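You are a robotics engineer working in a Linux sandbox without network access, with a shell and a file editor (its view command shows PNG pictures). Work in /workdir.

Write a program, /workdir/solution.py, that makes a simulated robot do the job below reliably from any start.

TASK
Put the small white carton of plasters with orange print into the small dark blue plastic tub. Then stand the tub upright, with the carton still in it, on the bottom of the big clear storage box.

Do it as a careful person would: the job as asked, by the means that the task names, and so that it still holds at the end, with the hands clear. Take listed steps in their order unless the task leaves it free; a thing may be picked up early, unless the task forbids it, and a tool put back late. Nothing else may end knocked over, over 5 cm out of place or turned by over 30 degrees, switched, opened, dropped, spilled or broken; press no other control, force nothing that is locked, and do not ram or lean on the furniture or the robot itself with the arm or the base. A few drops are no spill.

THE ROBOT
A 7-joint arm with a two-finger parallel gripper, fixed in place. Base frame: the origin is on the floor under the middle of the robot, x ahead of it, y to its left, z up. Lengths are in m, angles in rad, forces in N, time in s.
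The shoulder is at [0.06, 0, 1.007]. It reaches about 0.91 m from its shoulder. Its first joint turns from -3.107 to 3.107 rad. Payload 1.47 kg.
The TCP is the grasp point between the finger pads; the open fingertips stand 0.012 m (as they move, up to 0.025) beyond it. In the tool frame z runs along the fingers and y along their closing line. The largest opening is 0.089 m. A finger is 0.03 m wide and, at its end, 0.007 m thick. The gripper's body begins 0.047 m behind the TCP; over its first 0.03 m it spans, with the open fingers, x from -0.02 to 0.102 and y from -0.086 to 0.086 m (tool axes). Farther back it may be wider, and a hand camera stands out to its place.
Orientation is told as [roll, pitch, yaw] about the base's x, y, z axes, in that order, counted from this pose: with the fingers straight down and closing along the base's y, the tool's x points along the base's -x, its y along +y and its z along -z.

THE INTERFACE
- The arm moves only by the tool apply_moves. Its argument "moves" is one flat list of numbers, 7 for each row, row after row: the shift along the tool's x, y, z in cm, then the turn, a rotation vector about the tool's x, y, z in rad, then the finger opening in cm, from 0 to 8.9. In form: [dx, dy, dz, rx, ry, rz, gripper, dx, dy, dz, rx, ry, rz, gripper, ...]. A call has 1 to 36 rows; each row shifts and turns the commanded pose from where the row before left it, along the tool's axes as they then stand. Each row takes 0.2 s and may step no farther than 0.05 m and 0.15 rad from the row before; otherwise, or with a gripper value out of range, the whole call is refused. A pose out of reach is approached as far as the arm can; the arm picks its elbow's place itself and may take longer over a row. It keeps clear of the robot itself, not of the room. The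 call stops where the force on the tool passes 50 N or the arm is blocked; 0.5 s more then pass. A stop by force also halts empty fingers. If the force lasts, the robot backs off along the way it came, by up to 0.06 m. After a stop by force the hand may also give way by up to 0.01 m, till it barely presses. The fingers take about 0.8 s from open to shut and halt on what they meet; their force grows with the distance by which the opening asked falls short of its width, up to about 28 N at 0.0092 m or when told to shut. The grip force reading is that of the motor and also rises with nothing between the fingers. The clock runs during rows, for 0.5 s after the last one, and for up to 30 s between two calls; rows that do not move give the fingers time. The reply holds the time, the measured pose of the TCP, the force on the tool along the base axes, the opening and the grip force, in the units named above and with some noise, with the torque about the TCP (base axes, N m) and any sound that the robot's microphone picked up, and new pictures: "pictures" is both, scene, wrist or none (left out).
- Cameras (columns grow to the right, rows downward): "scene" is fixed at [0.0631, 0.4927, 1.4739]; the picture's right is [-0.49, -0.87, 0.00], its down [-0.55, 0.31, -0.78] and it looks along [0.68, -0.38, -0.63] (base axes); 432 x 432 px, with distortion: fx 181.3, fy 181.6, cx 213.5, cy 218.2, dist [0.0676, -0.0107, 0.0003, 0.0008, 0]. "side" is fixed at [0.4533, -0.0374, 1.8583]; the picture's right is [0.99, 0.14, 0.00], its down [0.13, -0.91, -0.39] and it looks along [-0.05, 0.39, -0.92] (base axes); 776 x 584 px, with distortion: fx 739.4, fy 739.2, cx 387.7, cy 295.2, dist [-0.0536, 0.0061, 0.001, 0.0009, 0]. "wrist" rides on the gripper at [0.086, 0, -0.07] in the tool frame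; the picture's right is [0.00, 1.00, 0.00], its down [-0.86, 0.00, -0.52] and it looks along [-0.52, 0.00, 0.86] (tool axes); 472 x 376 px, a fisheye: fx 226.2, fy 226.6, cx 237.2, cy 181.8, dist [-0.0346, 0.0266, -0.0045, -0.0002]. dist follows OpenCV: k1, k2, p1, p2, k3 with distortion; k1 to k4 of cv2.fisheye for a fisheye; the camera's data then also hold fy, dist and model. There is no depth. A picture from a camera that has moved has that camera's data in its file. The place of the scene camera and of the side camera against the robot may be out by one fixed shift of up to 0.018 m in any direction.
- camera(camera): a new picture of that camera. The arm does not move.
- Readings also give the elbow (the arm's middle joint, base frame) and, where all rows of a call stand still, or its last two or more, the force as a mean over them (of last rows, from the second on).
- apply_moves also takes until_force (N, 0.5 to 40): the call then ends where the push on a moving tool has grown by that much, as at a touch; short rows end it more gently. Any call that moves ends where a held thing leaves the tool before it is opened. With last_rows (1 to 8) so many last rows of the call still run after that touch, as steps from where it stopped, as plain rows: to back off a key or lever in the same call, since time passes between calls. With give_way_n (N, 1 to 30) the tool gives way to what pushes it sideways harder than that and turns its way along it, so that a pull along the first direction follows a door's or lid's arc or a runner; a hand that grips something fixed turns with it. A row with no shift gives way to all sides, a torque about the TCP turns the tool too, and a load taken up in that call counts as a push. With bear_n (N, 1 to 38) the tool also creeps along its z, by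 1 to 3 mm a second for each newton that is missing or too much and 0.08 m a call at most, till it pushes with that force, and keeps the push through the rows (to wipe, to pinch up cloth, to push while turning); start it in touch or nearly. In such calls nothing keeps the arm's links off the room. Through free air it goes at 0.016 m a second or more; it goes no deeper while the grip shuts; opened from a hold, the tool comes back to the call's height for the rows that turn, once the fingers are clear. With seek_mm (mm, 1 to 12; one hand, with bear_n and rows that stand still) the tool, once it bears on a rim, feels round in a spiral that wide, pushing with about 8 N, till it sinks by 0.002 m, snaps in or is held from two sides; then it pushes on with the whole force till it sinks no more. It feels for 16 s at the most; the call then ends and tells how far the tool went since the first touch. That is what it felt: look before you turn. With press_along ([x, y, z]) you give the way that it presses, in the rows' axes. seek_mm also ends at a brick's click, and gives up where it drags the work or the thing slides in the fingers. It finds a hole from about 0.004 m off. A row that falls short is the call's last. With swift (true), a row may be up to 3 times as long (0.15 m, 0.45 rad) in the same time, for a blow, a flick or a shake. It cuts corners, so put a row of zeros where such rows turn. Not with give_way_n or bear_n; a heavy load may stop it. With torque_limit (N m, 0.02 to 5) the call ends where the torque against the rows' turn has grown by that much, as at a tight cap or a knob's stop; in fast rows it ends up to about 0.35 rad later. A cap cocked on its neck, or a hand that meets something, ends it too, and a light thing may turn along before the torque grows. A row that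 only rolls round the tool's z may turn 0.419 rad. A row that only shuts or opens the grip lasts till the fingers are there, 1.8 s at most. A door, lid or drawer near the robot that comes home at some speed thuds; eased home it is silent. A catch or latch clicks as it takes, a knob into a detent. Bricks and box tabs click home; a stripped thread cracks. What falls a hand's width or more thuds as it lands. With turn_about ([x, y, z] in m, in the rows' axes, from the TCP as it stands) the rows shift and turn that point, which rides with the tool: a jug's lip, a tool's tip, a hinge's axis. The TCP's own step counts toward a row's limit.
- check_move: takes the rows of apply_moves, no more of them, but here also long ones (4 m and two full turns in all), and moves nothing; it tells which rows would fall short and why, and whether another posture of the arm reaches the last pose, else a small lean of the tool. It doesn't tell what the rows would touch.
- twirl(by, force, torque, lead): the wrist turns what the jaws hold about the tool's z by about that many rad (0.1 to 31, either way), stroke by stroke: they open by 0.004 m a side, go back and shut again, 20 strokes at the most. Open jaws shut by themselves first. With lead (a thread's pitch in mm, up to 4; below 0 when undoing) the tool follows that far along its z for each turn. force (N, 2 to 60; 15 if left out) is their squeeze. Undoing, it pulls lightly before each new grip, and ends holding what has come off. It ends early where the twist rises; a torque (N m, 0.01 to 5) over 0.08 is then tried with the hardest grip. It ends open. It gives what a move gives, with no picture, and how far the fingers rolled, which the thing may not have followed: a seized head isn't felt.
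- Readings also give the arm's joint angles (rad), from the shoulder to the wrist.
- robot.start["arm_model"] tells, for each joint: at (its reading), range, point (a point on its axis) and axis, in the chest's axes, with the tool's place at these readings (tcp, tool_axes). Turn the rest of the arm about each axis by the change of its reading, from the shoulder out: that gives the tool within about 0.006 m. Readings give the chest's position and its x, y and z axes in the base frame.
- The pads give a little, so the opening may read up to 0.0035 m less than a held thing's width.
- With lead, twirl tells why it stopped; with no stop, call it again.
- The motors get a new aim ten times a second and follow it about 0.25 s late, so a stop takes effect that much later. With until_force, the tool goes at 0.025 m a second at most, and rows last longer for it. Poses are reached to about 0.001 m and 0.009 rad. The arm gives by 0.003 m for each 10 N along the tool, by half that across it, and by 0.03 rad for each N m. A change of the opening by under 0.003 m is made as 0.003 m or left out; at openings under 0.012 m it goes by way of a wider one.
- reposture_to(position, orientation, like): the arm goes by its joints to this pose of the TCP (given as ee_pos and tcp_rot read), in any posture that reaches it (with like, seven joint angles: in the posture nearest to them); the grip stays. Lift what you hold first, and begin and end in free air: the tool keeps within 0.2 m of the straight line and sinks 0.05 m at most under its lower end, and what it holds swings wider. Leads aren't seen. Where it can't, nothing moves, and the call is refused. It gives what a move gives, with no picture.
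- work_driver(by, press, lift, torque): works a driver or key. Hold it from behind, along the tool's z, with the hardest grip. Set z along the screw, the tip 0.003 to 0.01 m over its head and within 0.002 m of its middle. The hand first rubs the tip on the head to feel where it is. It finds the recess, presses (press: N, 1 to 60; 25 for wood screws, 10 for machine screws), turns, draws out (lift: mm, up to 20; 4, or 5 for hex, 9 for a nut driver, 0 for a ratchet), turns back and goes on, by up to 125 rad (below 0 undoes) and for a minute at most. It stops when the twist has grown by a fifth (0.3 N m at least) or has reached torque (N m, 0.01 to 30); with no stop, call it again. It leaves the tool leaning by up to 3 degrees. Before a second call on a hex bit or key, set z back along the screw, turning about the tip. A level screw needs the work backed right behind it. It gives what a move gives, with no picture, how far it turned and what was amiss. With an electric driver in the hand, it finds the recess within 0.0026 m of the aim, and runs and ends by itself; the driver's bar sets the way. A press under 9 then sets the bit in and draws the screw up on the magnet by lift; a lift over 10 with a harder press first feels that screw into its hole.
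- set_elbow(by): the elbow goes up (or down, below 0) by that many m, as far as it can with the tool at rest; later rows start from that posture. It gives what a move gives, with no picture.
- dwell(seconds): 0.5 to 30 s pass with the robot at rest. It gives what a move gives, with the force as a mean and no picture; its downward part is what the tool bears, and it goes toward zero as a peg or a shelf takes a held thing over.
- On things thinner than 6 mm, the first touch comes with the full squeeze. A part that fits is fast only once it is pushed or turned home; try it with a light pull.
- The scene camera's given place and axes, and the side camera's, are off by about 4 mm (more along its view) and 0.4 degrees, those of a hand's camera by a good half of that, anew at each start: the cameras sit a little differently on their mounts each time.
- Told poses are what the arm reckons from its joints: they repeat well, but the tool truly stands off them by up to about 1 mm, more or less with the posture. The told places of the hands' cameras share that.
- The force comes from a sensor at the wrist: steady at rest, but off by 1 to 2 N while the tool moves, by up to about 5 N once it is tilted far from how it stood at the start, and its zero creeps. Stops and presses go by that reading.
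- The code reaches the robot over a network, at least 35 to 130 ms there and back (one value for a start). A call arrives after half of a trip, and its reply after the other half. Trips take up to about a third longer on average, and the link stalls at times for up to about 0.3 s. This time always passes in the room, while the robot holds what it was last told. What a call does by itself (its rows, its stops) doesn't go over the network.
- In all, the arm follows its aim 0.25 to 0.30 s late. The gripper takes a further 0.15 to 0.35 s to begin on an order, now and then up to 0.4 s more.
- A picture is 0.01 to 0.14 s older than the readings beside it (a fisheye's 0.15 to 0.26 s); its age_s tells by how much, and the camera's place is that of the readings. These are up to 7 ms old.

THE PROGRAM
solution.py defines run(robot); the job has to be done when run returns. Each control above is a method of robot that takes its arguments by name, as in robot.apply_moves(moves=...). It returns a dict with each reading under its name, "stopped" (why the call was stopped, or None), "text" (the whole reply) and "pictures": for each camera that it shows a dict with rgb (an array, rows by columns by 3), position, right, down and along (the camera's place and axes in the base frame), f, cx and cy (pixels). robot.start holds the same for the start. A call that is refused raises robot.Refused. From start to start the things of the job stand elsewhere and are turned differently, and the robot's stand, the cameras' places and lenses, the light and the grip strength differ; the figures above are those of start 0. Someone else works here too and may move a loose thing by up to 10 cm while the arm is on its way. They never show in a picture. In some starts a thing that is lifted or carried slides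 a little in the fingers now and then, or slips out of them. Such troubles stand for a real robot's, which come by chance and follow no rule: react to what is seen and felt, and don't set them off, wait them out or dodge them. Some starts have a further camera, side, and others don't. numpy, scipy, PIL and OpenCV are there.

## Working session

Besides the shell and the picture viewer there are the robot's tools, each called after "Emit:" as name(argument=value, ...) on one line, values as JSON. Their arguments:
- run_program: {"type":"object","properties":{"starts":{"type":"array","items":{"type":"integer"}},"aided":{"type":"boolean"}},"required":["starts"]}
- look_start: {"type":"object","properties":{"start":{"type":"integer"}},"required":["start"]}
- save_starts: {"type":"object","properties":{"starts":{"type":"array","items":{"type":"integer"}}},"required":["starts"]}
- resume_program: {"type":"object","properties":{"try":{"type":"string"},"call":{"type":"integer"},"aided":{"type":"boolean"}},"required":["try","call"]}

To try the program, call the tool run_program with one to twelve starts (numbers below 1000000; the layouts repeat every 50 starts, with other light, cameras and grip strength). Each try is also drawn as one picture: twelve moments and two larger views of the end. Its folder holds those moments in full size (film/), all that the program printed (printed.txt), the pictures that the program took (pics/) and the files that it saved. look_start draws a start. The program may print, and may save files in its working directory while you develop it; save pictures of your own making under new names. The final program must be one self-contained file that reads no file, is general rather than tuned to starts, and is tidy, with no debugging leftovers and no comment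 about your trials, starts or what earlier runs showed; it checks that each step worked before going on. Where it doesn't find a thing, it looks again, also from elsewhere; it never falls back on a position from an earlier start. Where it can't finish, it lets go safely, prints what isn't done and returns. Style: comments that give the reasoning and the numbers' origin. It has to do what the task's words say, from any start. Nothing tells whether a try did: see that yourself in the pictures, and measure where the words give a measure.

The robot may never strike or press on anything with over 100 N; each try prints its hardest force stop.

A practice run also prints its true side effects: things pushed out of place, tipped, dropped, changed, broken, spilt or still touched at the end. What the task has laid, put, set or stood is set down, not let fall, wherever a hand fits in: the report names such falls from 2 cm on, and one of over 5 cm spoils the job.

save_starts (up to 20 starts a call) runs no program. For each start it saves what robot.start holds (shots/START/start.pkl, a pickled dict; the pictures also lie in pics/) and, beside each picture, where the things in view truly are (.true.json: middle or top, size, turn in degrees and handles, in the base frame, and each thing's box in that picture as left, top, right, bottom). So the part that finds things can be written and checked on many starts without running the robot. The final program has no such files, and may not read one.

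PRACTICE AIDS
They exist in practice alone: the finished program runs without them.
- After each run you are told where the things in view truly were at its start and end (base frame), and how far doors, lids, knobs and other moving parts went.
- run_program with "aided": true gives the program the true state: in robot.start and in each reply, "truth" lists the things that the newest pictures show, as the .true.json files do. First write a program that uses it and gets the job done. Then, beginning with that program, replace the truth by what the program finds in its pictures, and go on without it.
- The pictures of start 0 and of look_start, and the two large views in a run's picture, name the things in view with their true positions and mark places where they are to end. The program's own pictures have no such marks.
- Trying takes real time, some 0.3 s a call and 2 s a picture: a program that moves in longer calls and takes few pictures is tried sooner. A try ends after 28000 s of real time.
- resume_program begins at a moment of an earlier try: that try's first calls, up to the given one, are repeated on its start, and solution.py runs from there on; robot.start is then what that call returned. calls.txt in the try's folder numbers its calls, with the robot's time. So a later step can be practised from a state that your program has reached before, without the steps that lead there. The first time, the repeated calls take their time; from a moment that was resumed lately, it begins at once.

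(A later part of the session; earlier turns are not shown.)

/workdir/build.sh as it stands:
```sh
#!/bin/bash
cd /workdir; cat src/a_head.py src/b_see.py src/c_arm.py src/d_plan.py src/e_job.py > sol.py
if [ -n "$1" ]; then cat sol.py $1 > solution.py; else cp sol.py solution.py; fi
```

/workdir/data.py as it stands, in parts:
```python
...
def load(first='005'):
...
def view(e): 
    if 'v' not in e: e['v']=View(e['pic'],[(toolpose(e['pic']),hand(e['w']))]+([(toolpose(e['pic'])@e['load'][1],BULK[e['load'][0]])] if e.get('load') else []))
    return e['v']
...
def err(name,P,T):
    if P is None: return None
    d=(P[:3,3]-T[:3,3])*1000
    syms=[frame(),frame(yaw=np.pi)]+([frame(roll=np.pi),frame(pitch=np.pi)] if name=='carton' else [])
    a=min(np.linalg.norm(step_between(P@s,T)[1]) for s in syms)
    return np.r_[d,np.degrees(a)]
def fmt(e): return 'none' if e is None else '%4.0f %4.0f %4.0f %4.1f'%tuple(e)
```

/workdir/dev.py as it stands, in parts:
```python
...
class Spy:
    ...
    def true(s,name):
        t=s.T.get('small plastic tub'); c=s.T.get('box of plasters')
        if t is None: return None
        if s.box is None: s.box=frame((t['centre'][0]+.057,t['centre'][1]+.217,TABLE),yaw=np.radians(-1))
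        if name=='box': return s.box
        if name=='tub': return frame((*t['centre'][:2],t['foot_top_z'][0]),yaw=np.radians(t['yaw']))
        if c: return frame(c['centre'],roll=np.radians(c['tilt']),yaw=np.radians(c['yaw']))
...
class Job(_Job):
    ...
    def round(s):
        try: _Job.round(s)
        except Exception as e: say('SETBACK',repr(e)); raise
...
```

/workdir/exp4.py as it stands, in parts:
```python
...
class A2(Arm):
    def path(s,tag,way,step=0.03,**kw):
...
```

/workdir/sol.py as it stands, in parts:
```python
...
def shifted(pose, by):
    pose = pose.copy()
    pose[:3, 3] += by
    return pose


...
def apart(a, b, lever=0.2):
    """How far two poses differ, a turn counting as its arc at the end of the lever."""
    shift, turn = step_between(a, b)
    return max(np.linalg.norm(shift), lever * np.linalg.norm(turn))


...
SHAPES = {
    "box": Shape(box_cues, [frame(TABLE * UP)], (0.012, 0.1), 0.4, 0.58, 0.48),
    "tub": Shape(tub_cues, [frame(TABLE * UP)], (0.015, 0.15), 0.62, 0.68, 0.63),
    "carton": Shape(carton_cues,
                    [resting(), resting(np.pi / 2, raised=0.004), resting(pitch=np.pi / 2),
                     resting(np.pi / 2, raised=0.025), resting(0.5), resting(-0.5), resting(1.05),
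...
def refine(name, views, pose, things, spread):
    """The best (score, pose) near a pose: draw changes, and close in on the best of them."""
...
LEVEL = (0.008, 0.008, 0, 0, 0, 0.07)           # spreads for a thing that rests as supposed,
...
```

```bash
cd /workdir; cat src/c_arm.py src/d_plan.py
```

```text
# ------------------------------------------------------------------------------------ the arm

class Arm:
    def __init__(self, robot):
        self.robot = robot
        self.reading = robot.start
        self.opening = robot.start["width"]     # as last asked
        self.shoulder = np.add(robot.start["chest position"], robot.start["arm_model"]["point"][1])

    @property
    def pose(self):
        return tool(self.reading["ee_pos"], *self.reading["tcp_rot"])

    def holds(self):
        """Whether something keeps the fingers from shutting as far as they were asked to."""
        return self.reading["width"] > self.opening + 0.001

    def drawn_in(self, pose):
        """The pose, moved level toward the shoulder till it is 1 cm inside the arm's reach.

        By the arm's model, joint 6 lies 0.247 behind the TCP and 0.076 beside the tool's axis,
        and at most 0.649 from the shoulder.
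        """
        inward = (self.shoulder - pose[:3, 3]) * (1, 1, 0)
        for share in np.arange(0, 1, 0.004):
            x, y, z = local(backed(shifted(pose, share * inward), 0.247), self.shoulder)
            if np.hypot(np.hypot(x, y) - 0.076, z) < 0.639:
                break
        return shifted(pose, share * inward)

    def swing(self, a, b):
        """Poses from a to b, the other way round if the short way passes the end of joint 7.

        That end is where the camera lies right under the forearm, or 0.5 rad further with the
        elbow's help. The forearm comes from about 0.3 m over the shoulder.
        """
        way = line(a, b)
        x, y, _ = np.transpose([local(pose, self.shoulder + 0.3 * UP) for pose in way])
        if np.abs(np.diff((0.5 - np.arctan2(y, x)) % (2 * np.pi))).max() < np.pi:
            return way
        halfway = blend(a, b, 0.5) @ frame(yaw=np.pi)
        return line(a, halfway) + line(halfway, b)

    def _rows(self, poses):
        steps = [step_between(a, b) for a, b in zip(poses, poses[1:])]
        return [float(value) for shift, turn in steps
                for value in (*shift * 100, *turn, self.opening * 100)]

    def reaches(self, way):
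        """Whether the arm can follow these poses from where it stands."""
        keep = np.unique(np.linspace(0, len(way) - 1, 30).round().astype(int))
        reply = self.robot.check_move(moves=self._rows([self.pose] + [way[i] for i in keep]))
        return "fall short" not in reply["text"]

    def _follow(self, way, stride, **stops):
        """Follow the poses in rows no longer than stride; the first and last three are shorter,
        so that a standing carton isn't jolted. Returns why the call was stopped, if it was."""
        way = [self.pose] + list(way)
        run = np.cumsum([0] + [apart(a, b) + 1e-9 for a, b in zip(way, way[1:])])
        count = np.arange(1, int(run[-1] / stride) + 5)
        pace = np.minimum(np.minimum(count, count[::-1]), 4)
        marks = np.interp(np.cumsum(pace) / pace.sum() * run[-1], run, np.arange(len(way)))
        legs = np.minimum(marks.astype(int), len(way) - 2)
        rows = self._rows(way[:1] + [blend(way[i], way[i + 1], mark - i)
                                     for i, mark in zip(legs, marks)])
        for first in range(0, len(rows), 36 * 7):
            self.reading = self.robot.apply_moves(moves=rows[first:first + 36 * 7],
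                                                  pictures="none", **stops)
            if self.reading["stopped"]:
                break
        return self.reading["stopped"]

    def go(self, way, stride=0.022):
        stopped = self._follow(way, stride)
        if stopped or apart(self.pose, way[-1]) > 0.01:
            raise Setback(stopped or "the arm fell short of its aim")

    def feel(self, way, force, stride=0.005):
        """Follow the poses slowly. Returns whether a touch of that force ended the move."""
        stopped = self._follow(way, stride, until_force=force)
        if stopped and "as was asked" not in stopped:
            raise Setback(stopped)
        return bool(stopped)

    def grip(self, opening):
        self.opening = opening
        self.reading = self.robot.apply_moves(moves=[0, 0, 0, 0, 0, 0, opening * 100],
                                              pictures="none")

    def picture(self):
        """A picture from the wrist. It may be 0.26 s old, so the arm first comes to rest."""
        self.reading = self.robot.dwell(seconds=0.5)
        return self.robot.camera(camera="wrist")["pictures"]["wrist"]

    def unfold(self, place):
        """Go to a place high over the table in a posture with the elbow up and out of the way.

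        Joint 7 is at its end when the camera lies right under the forearm; an elbow swung a
        little to the left keeps it off that end all through the job.
        """
        rise = shifted(self.pose, max(place[2] - self.pose[2, 3], 0) * UP)
        self._follow([rise], 0.03)
        bearing = np.arctan2(place[1] - self.shoulder[1], place[0] - self.shoulder[0])
        like = [bearing + 0.3, -0.5, -0.3, 1.9, -0.1, 1.7, max(bearing - 3.0, -3.0)]
        self.reading = self.robot.reposture_to(position=[float(value) for value in place],
                                               orientation=[0, 0, 0],
                                               like=[float(value) for value in like])


# ----------------------------------------------------------------------------------- planning

class Space:
    """The room that the hand has among the things, empty or with a load."""

    def __init__(self, arm, things, opening, load=None):
        self.arm, self.hand, self.load = arm, hand(opening), load
        # A carried tub takes the carton along, so then only the box is in the way.
        carried = ("carton", load.name) if load else ()
        self.cloud = np.vstack([np.zeros((0, 3))] + [placed(things[name], SURFACE[name])
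                                                     for name in things if name not in carried])

    def room(self, pose):
        """The least gap to anything, counted up to ROOMY."""
        room = min(ROOMY, gap(pose, self.hand, self.cloud))
        if self.load:
            room = min(room, gap(pose @ self.load.in_hand, BULK[self.load.name], self.cloud))
        return room

    def free(self, pose):
        """Whether there is room all round, also over the masks, which lie up to 5 cm high."""
        if self.load:
            sagged, bulk = shifted(pose @ self.load.in_hand, -SAG * UP), BULK[self.load.name]
            if height(sagged, bulk) < 0.05 or gap(sagged, bulk, self.cloud) < 2 * TIGHT:
                return False
        return height(pose, self.hand) > 0.06 and self.room(pose) >= ROOMY

    def climb(self, pose):
        """One step up, and a little aside if that gives more room."""
        steps = [(x, y, 0.0125) for x, y in product((0, -0.005, 0.005), repeat=2)]
        return max((self.arm.drawn_in(shifted(pose, step)) for step in steps), key=self.room)

    def route(self, start, end):
        """Climb from both ends, dodging what overhangs, till the line between them is free.

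        Returns the way to above the end, and the way down from there.
        """
        up, down = [start], [end]
        while not all(map(self.free, across := self.arm.swing(up[-1], down[-1]))):
            lower = min(up, down, key=lambda side: side[-1][2, 3])
            if lower[-1][2, 3] > CEILING:
                raise Setback("there is no free way for the hand")
            lower.append(self.climb(lower[-1]))
        return up[:-1] + across, down[::-1]


# pose: the hand in the thing's frame. width: what it shuts on. opening: with which it comes.
# cost: how much room, in m, a better hold is worth.
Grasp = namedtuple("Grasp", "pose width opening cost")


def carton_grasps():
    """By either end, from any side, across its thickness or, if it lies flat, its width.

    With the TCP 22 mm in from the end the pads lie fully on it; a hold 16 mm shallower keeps the
    fingertips off the table.
    """
    axes = np.eye(3)
    for across, sign, end, shallow, angle in product((1, 0), (1, -1), (1, -1), (0, 0.016),
                                                     np.radians(np.arange(-60, 61, 15))):
        y = sign * axes[across]
        z = -end * np.cos(angle) * axes[2] + np.sin(angle) * axes[1 - across]
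        pose = frame(end * (CARTON[2] - 0.022) * axes[2] - shallow * z)
        pose[:3, :3] = np.c_[np.cross(y, z), y, z]
        width = 2 * CARTON[across]
        yield Grasp(pose, width, min(width + 0.024, WIDE_OPEN), 0.8 * shallow + 0.1 * width)


def tub_grasps():
    """By a wall, the fingers leaning with it, 25 mm down so that it can slide a good way.

    The nearer the hold is to the tub's middle, the less its weight twists it in the fingers.
    """
    taper = (TUB_RIM.b - TUB_FOOT.b) / TUB_RIM.z
    for side, along, flip, pitch in product(range(4), np.linspace(-0.06, 0.06, 13),
                                            (0, np.pi), (0, -0.25, 0.25)):
        length, out = (TUB_RIM.b, TUB_RIM.a) if side % 2 else (TUB_RIM.a, TUB_RIM.b)
        if abs(along) < length - TUB_RIM.r - 0.015:
            on_wall = frame((along, WALL / 2 + 0.025 * taper - out, TUB_RIM.z - 0.025), taper)
            pose = frame(yaw=side * np.pi / 2) @ on_wall @ tool((0, 0, 0), 0, pitch, flip)
            yield Grasp(pose, WALL, 0.035, 0.15 * (abs(along) + out))


def carton_spots(tub):
    """Where the carton can stand in the tub, in the tub's frame, each with a cost.

    Best is 4 cm from the middle, on the side away from the robot: that leaves the middle of the
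    wall free for the fingers, and the nearer half of it, which is easier to reach.
    """
    best = 0.04 * np.sign(tub[:2, 0] @ tub[:2, 3])
    for x, y, quarter, skew, flip in product((-0.075, -0.04, 0.04, 0.075),
                                             np.linspace(-0.016, 0.016, 5), range(4),
                                             (0, -0.15, 0.15, -0.3, 0.3), (0, np.pi)):
        spot = frame((x, y, WALL + CARTON[2]), flip, 0, quarter * np.pi / 2 + skew)
        if gap(spot, BULK["carton"], SURFACE["tub"]) > 0.012:
            yield spot, 0.15 * abs(x - best) + 0.05 * abs(y) + 0.004 * abs(skew)


def tub_spots(box):
    """Where the tub can stand in the box, lengthwise and at least 3 cm from its walls."""
    for x, y, yaw in product(np.linspace(-0.045, 0.045, 7), (0, -0.015, 0.015, -0.03, 0.03),
                             (0, np.pi)):
        spot = frame((x, y, WALL + 0.001), yaw=yaw)
        yield spot, 0.02 * np.linalg.norm((box @ spot)[:2, 3]) + 0.05 * abs(y)


def awkwardness(pose):
    """The cost of leaning and turning the hand. Past 50 degrees of lean it would meet the masks,
    and more than 1 rad to the left it gets only the long way round."""
    yaw = 1 - (1 - np.arctan2(-pose[0, 1], pose[1, 1])) % (2 * np.pi)
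    return 0.006 * lean(pose) + 0.004 * abs(yaw) if lean(pose) < 0.88 else np.inf


# What each thing goes into, how it can be held and where it can be set down.
Step = namedtuple("Step", "into grasps spots")
STEPS = {"carton": Step("tub", carton_grasps, carton_spots),
         "tub": Step("box", tub_grasps, tub_spots)}
HOVER = 0.07    # how far before a grasp the hand stops to look: the fingertips are then clear
EASED = 0.012   # by how much more than a thing's width the fingers open to let go


def placings(arm, things, name, grasp, spots):
    """Where this grasp can set the thing down, as (cost, spot), cheapest first."""
    space = Space(arm, {other: things[other] for other in things.keys() - {name, "carton"}},
                  grasp.width + EASED)
    found = []
    for spot, cost in spots:
        pose = things[STEPS[name].into] @ spot @ grasp.pose
        cost += awkwardness(pose)
        if cost < np.inf and (room := space.room(pose)) > TIGHT:
            found.append((cost - room, spot))
    return sorted(found, key=lambda option: option[0])


def plans(arm, things, name):
    """Pairs of a grasp and a spot that leave the hand room at both ends, the best first."""
    takings = []
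    for grasp in STEPS[name].grasps():
        pose = things[name] @ grasp.pose
        cost = grasp.cost + awkwardness(pose)
        if cost == np.inf or height(pose, hand(grasp.width)) < 0.003:
            continue
        # The pads are always near the thing itself, so that gap only has to suffice.
        others = Space(arm, {other: things[other] for other in things.keys() - {name}},
                       grasp.opening)
        room = min(map(others.room, line(pose, backed(pose, HOVER))))
        own = gap(grasp.pose, others.hand, SURFACE[name])
        if min(room, own) > TIGHT:
            takings.append((cost - room - min(own, 0.01), grasp))
    spots = list(STEPS[name].spots(things[STEPS[name].into]))
    pairs = [(taking + placing, grasp, spot)
             for taking, grasp in sorted(takings, key=lambda option: option[0])[:8]
             for placing, spot in placings(arm, things, name, grasp, spots)[:3]]
    return [pair[1:] for pair in sorted(pairs, key=lambda option: option[0])]
```

```bash
cd /workdir; cat src/e_job.py; cat dev6.py
```

```text
# ------------------------------------------------------------------------------------ the job

BUMP = 6.0      # well over the force reading's 2 N of wander plus the tub's 1.3 N of weight
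FIRM = 9.0      # for setting down: twice what levels a tub that hangs askew in the fingers
PLAY = 0.01     # a thing seen no farther than this from where it was has not been moved
ROUNDS = 9      # two steps and the last look, with twice as many to spare

# Poses to look from, all well over the box and its lid. The first three show the near part of
# the table from its right, its middle and its left; the others are for what these don't show.
LOOKOUTS = [tool((0.36, 0.06, TABLE + 0.36), roll=0.3, pitch=0.1, yaw=-0.15),
            tool((0.36, 0.24, TABLE + 0.39), pitch=0.1),
            tool((0.45, 0.40, TABLE + 0.39), pitch=0.15),
            tool((0.55, 0.18, TABLE + 0.38), pitch=0.25),
            tool((0.48, -0.05, TABLE + 0.38), pitch=0.2)]

# in_hand: the thing's pose in the tool frame. origin: the hand's pose when it took the thing.
Load = namedtuple("Load", "name in_hand origin")


class Job:
    def __init__(self, robot):
        self.arm = Arm(robot)
        self.things = {}    # the pose of each thing, as last seen or set down
        self.doubted = {}   # where a close look failed to show a thing
        self.load = None
        self.open_steps = list(STEPS)

    def move(self, way):
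        """Briskly where the way is free; elsewhere slowly, ready to stop at a bump."""
        for free, part in groupby(way, self.space().free):
            if free:
                self.arm.go(list(part))
            elif self.arm.feel(list(part), BUMP):
                raise Setback("the hand bumped into something")

    def space(self):
        opening = max(self.arm.opening, self.arm.reading["width"])
        return Space(self.arm, self.things, opening, self.load)

    def go_above(self, goal):
        """Go to a free place above the goal, and return the way down from there."""
        there, down = self.space().route(self.arm.pose, goal)
        self.move(there[1:])
        return down

    def go_to(self, goal):
        self.move(self.go_above(goal)[1:])

    def look(self):
        riders = [(self.arm.pose, hand(self.arm.reading["width"]))]
        if self.load:
            riders.append((self.arm.pose @ self.load.in_hand, BULK[self.load.name]))
        return View(self.arm.picture(), riders)

    def find(self, name, views):
        """Look for the thing in the views. Returns whether it was found."""
        pose = locate(name, views, self.things)
        if pose is not None:
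            self.things[name] = pose
        return pose is not None

    def survey(self):
        """Find the things from three look-outs, or from more if need be."""
        names, views = list(SHAPES), []
        for lookout in LOOKOUTS:
            self.go_to(self.arm.drawn_in(lookout))
            if self.arm.opening < WIDE_OPEN:
                self.arm.grip(WIDE_OPEN)    # so the fingers hide least
            views.append(self.look())
            if len(views) >= 3:
                names = [name for name in names if not self.find(name, views)]
                if not names:
                    return
        raise Setback(f"the {names[0]} is not to be seen")

    def confirm(self, name):
        """See from close by that the thing is still there, and correct its pose.

        One close view can mislead, in the hand's shadow for instance. So if the survey after a
        doubt has found the thing in its old place, the survey counts.
        """
        before = self.things[name]
        merit, pose = refine(name, [self.look()], before, self.things, LEVEL)
        if merit > SHAPES[name].close and apart(before, pose, 0.05) < PLAY:
            self.things[name] = pose
        elif name not in self.doubted or apart(before, self.doubted[name], 0.05) > PLAY:
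            self.doubted[name] = before
            raise Setback(f"the {name} seems to have been moved")

    def choose(self, name):
        """The best grasp and spot for which the whole way has room and is in reach."""
        for grasp, spot in plans(self.arm, self.things, name):
            take = self.things[name] @ grasp.pose
            leave = self.things[STEPS[name].into] @ spot @ grasp.pose
            empty = Space(self.arm, self.things, grasp.opening)
            loaded = Space(self.arm, self.things, grasp.width,
                           Load(name, np.linalg.inv(grasp.pose), take))
            try:
                come = sum(empty.route(self.arm.pose, backed(take, HOVER)), [])
                carry = sum(loaded.route(take, leave), [])
            except Setback:
                continue
            # Where the thing lies now it may touch something, so the first steps are let off.
            if min(map(loaded.room, carry[3:])) > TIGHT and self.arm.reaches(come + carry):
                return grasp, spot
        raise Setback(f"there is no room to take the {name}")

    def take(self, name):
        """Come up to the thing, see that it is still there, and shut the fingers on it."""
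        grasp, spot = self.choose(name)
        self.arm.grip(grasp.opening)
        self.go_to(backed(self.things[name] @ grasp.pose, HOVER))
        self.confirm(name)
        pose = self.things[name] @ grasp.pose
        if self.arm.feel([backed(pose, HOVER - 0.01), pose], BUMP):
            raise Setback(f"the fingers struck the {name}")
        # 11 mm short of its width gives the full squeeze; the pads then give by up to 3.5 mm.
        self.arm.grip(max(grasp.width - 0.011, 0))
        if not self.arm.holds() or abs(self.arm.reading["width"] - grasp.width) > 0.005:
            self.arm.grip(grasp.opening)
            raise Setback(f"the fingers missed the {name}")
        self.load = Load(name, np.linalg.inv(grasp.pose), pose)
        return grasp, spot

    def bring(self, name, grasp, spot):
        """Carry the thing to above its spot and see that the container is still there.

        Returns the way down.
        """
        into = STEPS[name].into
        before = self.things[into]
        down = self.go_above(before @ spot @ grasp.pose)
        self.confirm(into)
        return [self.things[into] @ np.linalg.inv(before) @ pose for pose in down]

    def set_down(self, down):
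        """Follow the way down until the load rests, and let go.

        The load may have slid or tipped in the fingers, so the last 5 cm go by touch. What stops
        it higher up than a slide can explain is not the floor.
        """
        end = down[-1]
        high = [pose for pose in down if pose[2, 3] > end[2, 3] + 0.05]
        last = down[len(high):] + [shifted(end, -0.015 * UP)]
        bumped = high and self.arm.feel(high, BUMP)
        if not bumped and not self.arm.feel(last, FIRM, stride=0.002):
            raise Setback(f"the {self.load.name} found no floor")
        if self.arm.pose[2, 3] > end[2, 3] + SAG:
            raise Setback(f"the {self.load.name} met something on its way down")
        self.let_go()

    def let_go(self):
        pose, things = self.arm.pose @ self.load.in_hand, self.things
        if self.load.name == "tub":
            things["carton"] = pose @ np.linalg.inv(things["tub"]) @ things["carton"]
        things[self.load.name], self.load = pose, None
        self.arm.grip(min(self.arm.reading["width"] + EASED, WIDE_OPEN))

    def put_back(self):
        """Empty the hand after a setback."""
        if self.load and self.arm.holds():
            self.set_down(self.go_above(self.load.origin))
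        self.load = None

    def is_in(self, name):
        """Whether the thing rests on the floor of its container; a tub has to stand upright."""
        pose, container = self.things[name], self.things[STEPS[name].into]
        foot = TUB_FOOT if name == "carton" else BOX_FOOT
        return (beyond(local(container, pose[:3, 3]), foot) < 0 and height(pose, BULK[name]) < 0.03
                and (name == "carton" or pose[2, 2] > np.cos(0.15)))

    def round(self):
        """Look, and do the first step that is open."""
        self.put_back()
        self.survey()
        self.open_steps = [name for name in STEPS if not self.is_in(name)]
        for name in self.open_steps[:1]:
            self.set_down(self.bring(name, *self.take(name)))

    def withdraw(self):
        """Lower what is still in the hand onto whatever is under it, and get the hand clear."""
        if self.load and self.arm.holds():
            self.arm.feel([shifted(self.arm.pose, (TABLE - self.arm.pose[2, 3]) * UP)], BUMP)
            self.let_go()
        self.load = None
        self.go_to(LOOKOUTS[1])


def run(robot):
    job = Job(robot)

    def attempt(action):
        try:
            action()
        except (Setback, robot.Refused) as setback:
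            print(f"Setback: {setback}")

    attempt(lambda: job.arm.unfold(LOOKOUTS[1][:3, 3]))
    for _ in range(ROUNDS):
        attempt(job.round)
        if not job.open_steps:
            print("Done: the tub stands in the box with the carton in it.")
            return
    attempt(job.put_back)
    attempt(job.withdraw)
    for name in job.open_steps:
        print(f"Not done: the {name} was not seen in the {STEPS[name].into}.")


import pickle,traceback,time
LOG=open('log.txt','w')
def say(*a): print(*a,file=LOG,flush=True)
def ang(T): return np.round(Rotation.from_matrix(T[:3,:3]@np.diag([-1,1,-1])).as_euler('xyz'),2)
class Spy:
    def __init__(s,r): s.r=r; s.start=r.start; s.Refused=r.Refused; s.T={}; s.pics=[]; s.tag=''; s.box=None
    def __getattr__(s,n):
        def f(**k):
            o=getattr(s.r,n)(**k)
            if n=='check_move': say('  check',o['text'][:150])
            elif n=='camera':
                s.T.update({t['name']:t for t in o.get('truth',[]) if t['name']!='face mask'})
                s.pics.append(dict(tag=s.tag,pic=o['pictures'][k['camera']],truth=dict(s.T),seen=[t['name'] for t in o.get('truth',[])],reading={a:b for a,b in s.last.items() if a not in('truth','pictures','text')}))
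            else:
                s.last=o
                if n!='dwell': say('  ',n,len(k.get('moves',[]))//7,k.get('until_force',''),o['time_s'],o['ee_pos'],o['tcp_rot'],o['ft_force'],o['width'],'q7',o['joint angles'][6],(o['stopped'] or '')[:40],'REACH' if 'reach' in o['text'] else '')
            return o
        return f
    def true(s,name):
        t=s.T.get('small plastic tub'); c=s.T.get('box of plasters')
        if t is None: return None
        if s.box is None: s.box=frame((t['centre'][0]+.057,t['centre'][1]+.217,TABLE),yaw=np.radians(-1))
        if name=='box': return s.box
        if name=='tub': return frame((*t['centre'][:2],t['foot_top_z'][0]),yaw=np.radians(t['yaw']))
        if c: return frame(c['centre'],roll=np.radians(c['tilt']),yaw=np.radians(c['yaw']))
def perr(name,P,T):
    if P is None or T is None: return 'none'
    syms=[frame(),frame(yaw=np.pi)]+([frame(roll=np.pi),frame(pitch=np.pi)] if name=='carton' else [])
    return '%4.0f %4.0f %4.0f %4.1f'%(*((P[:3,3]-T[:3,3])*1000),np.degrees(min(np.linalg.norm(step_between(P@s,T)[1]) for s in syms)))
USE_TRUTH=False; EXTRA=False; HOOK=None
_Job=Job
class Job(_Job):
    n=0; stage=''
    def look(s):
        r=s.arm.robot; s.k+=1; r.tag=s.stage+str(s.k-1); v=_Job.look(s)
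        r.pics[-1].update(load=s.load and tuple(s.load),things=dict(s.things),hand=s.arm.pose); return v
    def survey(s):
        s.stage='s%d_'%s.n; s.n+=1; s.k=0; _Job.survey(s)
        if EXTRA and s.n==1:
            for l in LOOKOUTS[3:]: s.go_to(s.arm.drawn_in(l)); s.look()
    def confirm(s,name):
        global refine
        s.stage=('carry_' if s.load else 'near_')+name; s.k=0; old=refine
        def spy(*a):
            f=old(*a); say('CONFIRM',s.stage,'%.2f'%f[0],perr(name,f[1],s.arm.robot.true(name)),'moved %.0f'%(1000*apart(a[2],f[1],0.05))); return f
        refine=spy
        try: _Job.confirm(s,name)
        finally: refine=old
    def find(s,name,views):
        T=s.arm.robot.true(name)
        if USE_TRUTH:
            if T is not None: s.things[name]=T
            return T is not None
        t=time.time(); ok=_Job.find(s,name,views)
        say('FIND',s.stage,name,len(views),ok,'%.2f'%locate.last[0],perr(name,locate.last[1],T),'%.0fs'%(time.time()-t)); return ok
    def choose(s,name):
        if HOOK: HOOK(s,name)
        t=time.time(); g,spot=_Job.choose(s,name); say('CHOSE',name,g.width,np.round(g.pose[:3,3],3),ang(s.things[name]@g.pose),np.round(spot[:2,3],3),ang(s.things[STEPS[name].into]@spot@g.pose),'t %.1f'%(time.time()-t)); return g,spot
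    def round(s):
        try: _Job.round(s)
        except Exception as e: say('SETBACK',repr(e)); raise
    def topple(s,sg):
        C=s.things['carton']; n=C[:3,1]*np.sign(C[1,1])*sg; yaw=np.arctan2(-n[0]*sg,n[1]*sg)
        s.arm.grip(0.0); a=tool(C[:3,3]+[0,0,0.062]-0.035*n,0,-0.45,yaw)
        s.go_to(a); s.arm.go([shifted(a,0.066*n)],0.008); s.arm.go([shifted(a,0.05*n+[-0.02,-0.01,0.03])]); s.arm.grip(0.03)
_run=run
def run(robot):
    r=Spy(robot)
    try: _run(r); say('END',r.T)
    except Exception: say(traceback.format_exc()); print(traceback.format_exc()[-300:])
    finally: pickle.dump(r.pics,open('pics.pkl','wb'))
```

```bash
cd /workdir; cat show2.py; cat data.py; ls runs | tail -20; python3 show2.py 016 carry_box
```

```text
import sys,pickle,glob,cv2,numpy as np
from geo import tile
ims=[]
for d in sorted(glob.glob('runs/'+sys.argv[1]+'*')):
    for e in pickle.load(open(d+'/pics.pkl','rb')):
        if len(sys.argv)<3 or any(e['tag'].startswith(t) for t in sys.argv[2:]):
            im=(255*(e['pic']['rgb'][:,:,::-1]/255.)**0.7).astype(np.uint8); cv2.putText(im,d[5:]+' '+e['tag'],(3,12),0,0.45,(0,255,255),1); ims.append(im)
cv2.imwrite('v/a.png',tile(ims,1900))
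import pickle,glob,numpy as np
from sol import *
def load(first='005'):
    D=[]
    for d in sorted(glob.glob('/workdir/runs/*')):
        n=d.split('/')[-1]
        if n<first: continue
        if glob.glob(d+'/pics.pkl'):
            for e in pickle.load(open(d+'/pics.pkl','rb')):
                if e['truth']: D.append(dict(run=n,tag=e['tag'],pic=e['pic'],T=e['truth'],w=e['reading']['width'],load=e.get('load')))
        elif glob.glob(d+'/log.pkl') and n>'005':
            T={}
            for tag,cam,o in pickle.load(open(d+'/log.pkl','rb')):
                T=dict(T); T.update({t['name']:t for t in o['truth'] if t['name']!='face mask' and 'centre' in t})
                w={'pre':.05,'entry':.026,'lifted':.026,'held':.026,'down':.026,'put':.038,'free':.038,'pre2':.035,'end':.02,'dropped':.06}.get(tag,.003 if tag in('held2','lifted2','raised','overbox','down2') else .089)
                if cam=='wrist': D.append(dict(run=n,tag=tag,pic=o['pictures']['wrist'],T=T,w=w))
    first={}
    for e in D:
        t=first.setdefault(e['run'],e['T']['small plastic tub']['centre']); e['box']=frame((t[0]+.057,t[1]+.217,TABLE),yaw=np.radians(-1))
    return D
def toolpose(p):
    r,d,a=(np.array(p[k]) for k in('right','down','along')); s,c=0.5165,0.8563
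    T=np.eye(4); x=-c*d-s*a; z=-s*d+c*a; T[:3,:3]=np.c_[x,r,z]; T[:3,3]=np.array(p['position'])-0.086*x+0.07*z; return T
def view(e): 
    if 'v' not in e: e['v']=View(e['pic'],[(toolpose(e['pic']),hand(e['w']))]+([(toolpose(e['pic'])@e['load'][1],BULK[e['load'][0]])] if e.get('load') else []))
    return e['v']
def true(e):
    t=e['T']['small plastic tub']; c=e['T']['box of plasters']
    return dict(box=e['box'],tub=frame((*t['centre'][:2],t['centre'][2]-0.0452),yaw=np.radians(t['yaw'])),carton=frame(c['centre'],np.radians(c['tilt']),0,np.radians(c['yaw'])))
def overlay(e,W,names=('box','tub','carton'),sc=2,edges=True,crop=None):
    v=view(e); im=(255*(e['pic']['rgb'][:,:,::-1]/255.)**0.7).astype(np.uint8); im=cv2.resize(im,None,fx=sc,fy=sc,interpolation=cv2.INTER_CUBIC)
    if edges:
        ys,xs=np.nonzero(v.edges); im[ys*sc+sc//2,xs*sc+sc//2]=(255,255,0)
    old=v.edge; A=[]
    def spy(P,a,b,blur,either_way=False):
        m,ok=old(P,a,b,blur,either_way)
        for q,x in zip(v.pixels(placed(P,a))[0],m[0]):
            q=(q+0.5)*sc-0.5; A.append(q); cv2.circle(im,(int(round(q[0])),int(round(q[1]))),2,(0,int(255*x),int(255*(1-x))),-1)
        return m,ok
    v.edge=spy
    for n in names:
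        if W.get(n) is not None: SHAPES[n].cues(v,W[n][None],1.5,4,W)
    v.edge=old
    if crop and A:
        A=np.array(A); lo=np.maximum(A.min(0)-crop,0).astype(int); hi=(A.max(0)+crop).astype(int); im=im[lo[1]:hi[1],lo[0]:hi[0]].copy()
    cv2.putText(im,e['run'][4:]+' '+e['tag'],(3,12),0,0.45,(0,255,255),1)
    return im
def err(name,P,T):
    if P is None: return None
    d=(P[:3,3]-T[:3,3])*1000
    syms=[frame(),frame(yaw=np.pi)]+([frame(roll=np.pi),frame(pitch=np.pi)] if name=='carton' else [])
    a=min(np.linalg.norm(step_between(P@s,T)[1]) for s in syms)
    return np.r_[d,np.degrees(a)]
def fmt(e): return 'none' if e is None else '%4.0f %4.0f %4.0f %4.1f'%tuple(e)
010_start2
011_start14
011_start15
011_start16
011_start21
011_start25
011_start26
011_start54
011_start62
012_start21
013_start21
014_start25
014_start62
015_start14
016_start15
016_start16
016_start206
016_start26
016_start54
016_start73
```

View /workdir/v/a.png

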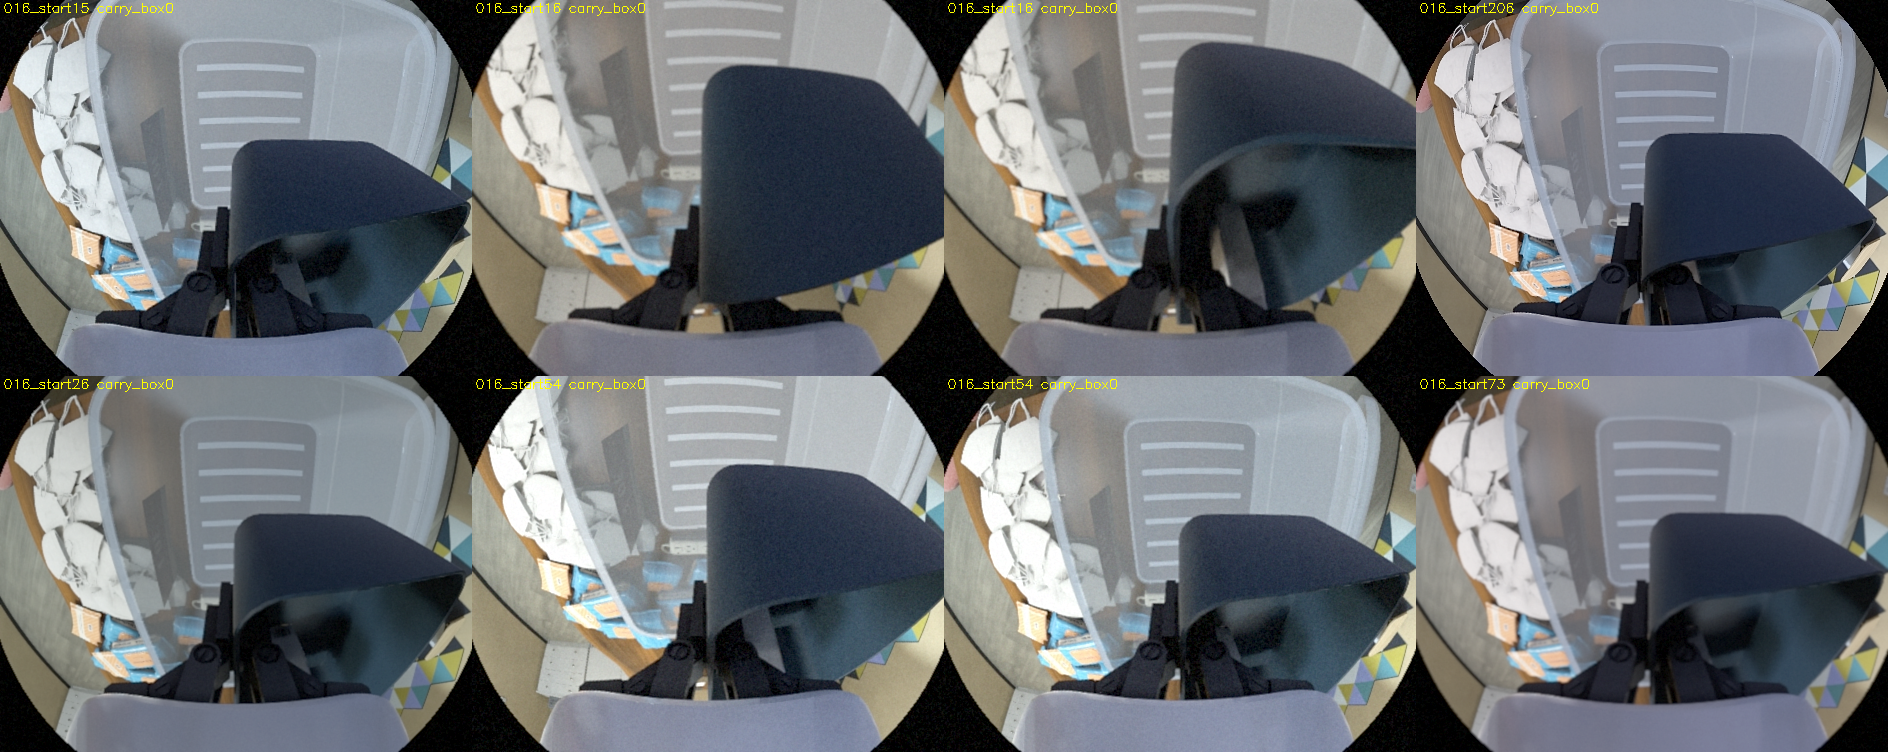

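```bash
cd /workdir; cat v/t16.py; cat summ2.py; python3 summ2.py 016_start16 | head -60
```

```text
# local confirmation from one close view: score/err at the true place, and score left when the thing is supposed elsewhere
import sys,time; sys.path.insert(0,'/workdir')
from data import *
D=load(sys.argv[1]); rng=np.random.default_rng(1)
for e in D:
    n={'near_carton0':'carton','near_tub0':'tub','carry_tub0':'tub','carry_box0':'box'}.get(e['tag'])
    if not n: continue
    T=true(e); V=[view(e)]; seed=T[n].copy(); seed[2,3]=SHAPES[n].rests[0][2,3]; W={k:T[k] for k in T if not(e.get('load') and k in('carton',e['load'][0]))}
    f=refine(n,V,shifted(seed,(0.004,-0.003,0)),W,LEVEL); out=[]
    for d in(0.025,0.05,0.09):
      for a in np.arange(0,6.2,np.pi/4):
        s=shifted(seed,(d*np.cos(a),d*np.sin(a),0)); g=refine(n,V,s,W,LEVEL)
        if apart(g[1],s,0.05)<0.012: out.append((g[0],d,a))
    print('%-12s %-12s %.2f %s  unnoticed: %s'%(e['run'],e['tag'],f[0],fmt(err(n,f[1],T[n])),' '.join('%.2f(%.0f,%.0f)'%(s,d*1000,np.degrees(a)) for s,d,a in sorted(out)[::-1][:3])),flush=True)
import sys,glob,re
for d in sorted(glob.glob('/workdir/runs/'+sys.argv[1]+'*')):
    print('==',d.split('/')[-1]); F=[]
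    for l in open(d+'/log.txt'):
        l=re.sub(' +',' ',l.strip())
        if l.startswith('FIND'):
            w=l.split(); print(' ' if w[2]!='box' else w[1],w[2],'' if w[3]=='3' else w[3]+'v','' if w[4]=='True' else 'MISS',*w[5:],end='\n' if w[2]=='carton' else ' |')
        elif l.startswith(('CONFIRM','SETBACK')) or 'Error' in l or 'REACH' in l or (len(sys.argv)>2 and l.startswith('CHOSE')): print(' ',l[:130])
        elif 'stopped' in l: w=l.split(); print('  stop',w[2],*w[4:7],l[l.index('stopped'):][15:])
== 016_start16
s0_ box   0.64 0 -3 0 0.3 54s |  tub   0.76 -0 -4 0 0.1 41s |  carton   0.82 -1 -4 0 3.0 37s
  CONFIRM near_carton 0.77 -1 -3 0 2.7 moved 5
  CONFIRM carry_tub 0.72 1 -1 0 0.5 moved 3
  stop 9.0 [0.4799, 0.2113, 0.8459] 4: the force on the tool
s1_ box   0.65 0 -3 0 0.1 1s |  tub   0.74 -0 -3 0 0.1 4s |  carton   0.83 -1 -4 0 0.5 2s
  CONFIRM near_tub 0.65 -2 -2 0 0.8 moved 2
  CONFIRM carry_box 0.40 -1 -4 0 0.8 moved 1
  SETBACK Setback('the box seems to have been moved')
  stop 9.0 [0.395, 0.1721, 0.8361] 34: the force on the tool
s2_ box   0.62 0 -2 0 0.3 0s |  tub   0.72 -0 -6 1 1.9 1s |  carton   0.85 -2 -4 4 1.8 1s
  CONFIRM near_tub 0.65 -0 -3 1 1.9 moved 3
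  CONFIRM carry_box 0.41 -2 -4 0 0.3 moved 3
  stop 9.0 [0.461, 0.3892, 0.8368] 34: the force on the tool
s3_ box   0.62 1 -3 0 0.3 0s |  tub   0.84 1 -4 1 2.1 1s |  carton   0.82 -2 -5 3 1.8 1s
```

```bash
cd /workdir; cat > v/t17.py <<'EOF'
# close-look scores with different out-of-sight penalties: true place against supposed wrong places
import sys,time; sys.path.insert(0,'/workdir')
from data import *
D=load(sys.argv[1]); want=sys.argv[2:]
def sc(n,V,P,W):
    t=sum(np.array(SHAPES[n].cues(v,P[None],1.5,4,W)) for v in V)[:,:,0]
    return np.array([np.prod(t[:,0]/(t[:,1]+k*t[:,2]))**(1/len(t)) for k in(0.1,0.01)]),t[:,1]/t[:,2]
for e in D:
    n={'near_carton0':'carton','near_tub0':'tub','carry_tub0':'tub','carry_box0':'box'}.get(e['tag'])
    if not n or e['tag'][:-1] not in want: continue
    T=true(e); V=[view(e)]; seed=T[n].copy(); seed[2,3]=SHAPES[n].rests[0][2,3]; W={k:T[k] for k in T if not(e.get('load') and k in('carton',e['load'][0]))}
    f=refine(n,V,shifted(seed,(0.004,-0.003,0)),W,LEVEL); out=[(np.zeros(2),0,0)]
    for d in(0.025,0.05,0.09):
      for a in np.arange(0,6.2,np.pi/4):
        s=shifted(seed,(d*np.cos(a),d*np.sin(a),0)); g=refine(n,V,s,W,LEVEL)
        if apart(g[1],s,0.05)<0.010: out.append((sc(n,V,g[1],W)[0],d,a))
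    out.sort(key=lambda o:-o[0][1]); s,vis=sc(n,V,f[1],W)
    print('%-12s %-12s %s vis %s %s | %s'%(e['run'],e['tag'],s.round(2),vis.round(2),fmt(err(n,f[1],T[n])),' '.join('%s(%.0f,%.0f)'%(s.round(2),d*1000,np.degrees(a)) for s,d,a in out[:2])),flush=True)
EOF
./build.sh dev.py; (python3 v/t17.py 015 carry_box near_carton > v/o1.txt &  python3 v/t17.py 015 near_tub carry_tub > v/o2.txt; wait); sort -k2,2 v/o1.txt v/o2.txt
```

```text
015_start14  carry_box0   [0.6  0.81] vis [0.11 0.37 0.62]   -4   -0    0  0.3 | [0.46 0.59](50,0) [0.3  0.42](50,180)
016_start15  carry_box0   [0.58 0.8 ] vis [0.1  0.36 0.62]   -3   -3    0  0.0 | [0.42 0.54](50,0) [0.34 0.48](50,90)
016_start16  carry_box0   [0.41 0.67] vis [0.04 0.3  0.58]   -0   -4    0  0.2 | [0.48 0.69](50,0) [0.38 0.62](50,180)
016_start16  carry_box0   [0.41 0.72] vis [0.03 0.28 0.4 ]   -2   -4    0  0.3 | [0.47 0.7 ](50,0) [0.34 0.59](50,180)
016_start26  carry_box0   [0.61 0.84] vis [0.1  0.35 0.56]    0   -1    0  0.0 | [0.42 0.55](50,0) [0.31 0.44](50,180)
016_start54  carry_box0   [0.45 0.73] vis [0.04 0.3  0.58]   -1    0    0  0.2 | [0.49 0.7 ](50,0) [0.37 0.6 ](50,180)
016_start54  carry_box0   [0.57 0.77] vis [0.11 0.37 0.62]   -1    0    0  0.0 | [0.45 0.58](50,0) [0.29 0.4 ](50,180)
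016_start73  carry_box0   [0.62 0.84] vis [0.1  0.35 0.6 ]   -2   -2    0  0.3 | [0.44 0.57](50,0) [0.31 0.42](50,180)
015_start14  carry_tub0   [0.75 0.93] vis [0.27 0.59]   -2   -0    0  0.3 | [0. 0.](0,0)
016_start15  carry_tub0   [0.7  0.83] vis [0.31 0.72]    3    3    0  0.9 | [0.34 0.41](50,90) [0.32 0.39](90,225)
016_start16  carry_tub0   [0.71 0.86] vis [0.3  0.69]    1   -1    0  0.5 | [0.38 0.45](90,0) [0. 0.](0,0)
016_start26  carry_tub0   [0.73 0.93] vis [0.24 0.47]    4    1    0  0.6 | [0.35 0.43](90,45) [0. 0.](0,0)
016_start54  carry_tub0   [0.77 0.94] vis [0.29 0.59]    0   -0    0  0.5 | [0.19 0.22](90,315) [0. 0.](0,0)
016_start73  carry_tub0   [0.75 0.93] vis [0.27 0.59]    0   -0    0  0.5 | [0.32 0.4 ](50,90) [0.22 0.25](90,315)
015_start14  near_carton0 [0.8 0.9] vis [0.52 1.  ]   -2    0    0  0.1 | [0.41 0.48](25,270) [0. 0.](0,0)
016_start15  near_carton0 [0.74 0.83] vis [0.52 1.  ]   -0   -1    0  0.9 | [0. 0.](0,0)
016_start16  near_carton0 [0.78 0.88] vis [0.6 1. ]   -1   -3    0  2.7 | [0.55 0.65](50,315) [0.48 0.54](90,270)
016_start26  near_carton0 [0.81 0.9 ] vis [0.6 1. ]    5   -0    0  2.0 | [0. 0.](0,0)
016_start54  near_carton0 [0.73 0.82] vis [0.52 1.  ]   -1   -1    0  0.2 | [0.47 0.53](25,135) [0. 0.](0,0)
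016_start73  near_carton0 [0.76 0.86] vis [0.52 1.  ]   -0    1    0  0.5 | [0.56 0.64](25,270) [0. 0.](0,0)
015_start14  near_tub0    [0.72 0.82] vis [0.59 0.78]   -5    1    0  1.0 | [0.7 0.8](25,0) [0. 0.](0,0)
016_start15  near_tub0    [0.66 0.75] vis [0.59 0.78]   -2    0    0  1.6 | [0.61 0.7 ](25,0) [0.39 0.45](90,180)
016_start16  near_tub0    [0.65 0.73] vis [0.66 0.84]   -2   -2    0  0.9 | [0.39 0.49](90,315) [0.36 0.44](50,90)
016_start16  near_tub0    [0.71 0.8 ] vis [0.66 0.88]   -3   -1    0  0.7 | [0.61 0.69](25,0) [0.59 0.68](50,180)
016_start26  near_tub0    [0.7  0.79] vis [0.61 0.81]   -1    1    0  0.4 | [0.66 0.75](25,0) [0.6  0.73](90,0)
016_start54  near_tub0    [0.67 0.77] vis [0.45 0.72]   -2   -1    0  0.1 | [0.63 0.73](25,0) [0.39 0.53](50,45)
016_start54  near_tub0    [0.73 0.82] vis [0.59 0.81]   -0   -2    0  0.9 | [0.53 0.61](90,0) [0.35 0.45](50,90)
016_start73  near_tub0    [0.7  0.79] vis [0.61 0.81]   -2    1    0  0.4 | [0.66 0.75](25,0) [0.6  0.73](90,0)
016_start206 carry_box0   [0.61 0.83] vis [0.11 0.37 0.62]   -3   -3    0  0.1 | [0.46 0.59](50,0) [0.31 0.43](50,180)
016_start206 carry_tub0   [0.73 0.9 ] vis [0.28 0.56]   -1   -3    0  1.1 | [0.32 0.38](90,45) [0. 0.](0,0)
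016_start206 near_carton0 [0.79 0.89] vis [0.52 1.  ]   -2   -4    0  0.4 | [0.33 0.37](90,90) [0. 0.](0,0)
016_start206 near_tub0    [0.7  0.79] vis [0.59 0.81]   -4   -2    0  1.5 | [0.66 0.76](25,0) [0.43 0.56](50,90)
```

```bash
cd /workdir; cat t_plan.py | head -50
```

```text
import sys,time,pickle,json,glob
from sol import *
from geo import truth,shot
class R: pass
def ang(T): return np.round(Rotation.from_matrix(T[:3,:3]@np.diag([-1,1,-1])).as_euler('xyz'),2)
def world(i):
    T=truth(i); t=T['small plastic tub']; c=T['box of plasters']
    tub=frame((*t['centre'][:2],TABLE),yaw=np.radians(t['yaw']))
    return dict(carton=frame((*c['centre'][:2],TABLE+CARTON[2]),yaw=np.radians(c['yaw'])),tub=tub,box=frame((t['centre'][0]+.057,t['centre'][1]+.217,TABLE),yaw=np.radians(-1)))
def test(arm,W,name):
    t0=time.time(); P=plans(arm,W,name); t1=time.time()
    for k,(g,spot) in enumerate(P):
        a=W[name]@g.pose; b=W[STEPS[name].into]@spot@g.pose
        S=Space(arm,W,g.width,(name,np.linalg.inv(g.pose))); r=S.route(a,b)
        if r:
            print(name,len(P),k,'w',g.width,'at',np.round(g.pose[:3,3],3),ang(a),'spot',np.round(spot[:2,3],3),ang(b),'room up %.0f down %.0f'%tuple(1000*min(map(S.room,w)) for w in r),'top',np.round(r[0][-2][:3,3]-a[:3,3],3),np.round(r[1][0][:3,3]-b[:3,3],3),'t %.1f %.1f'%(t1-t0,time.time()-t1))
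            W=dict(W); W[name]=W[STEPS[name].into]@spot; return W
    print(name,'NO PLAN',len(P))
if __name__=='__main__':
  for i in [0,1,2,4,12,7]:
    r=R(); r.start=shot(i); arm=Arm(r); W=world(i); print(i,np.round(W['box'][:2,3],3),np.round(local(W['box'],W['carton'][:3,3]),3))
    W=test(arm,W,'carton')
    if W: test(arm,W,'tub')
```

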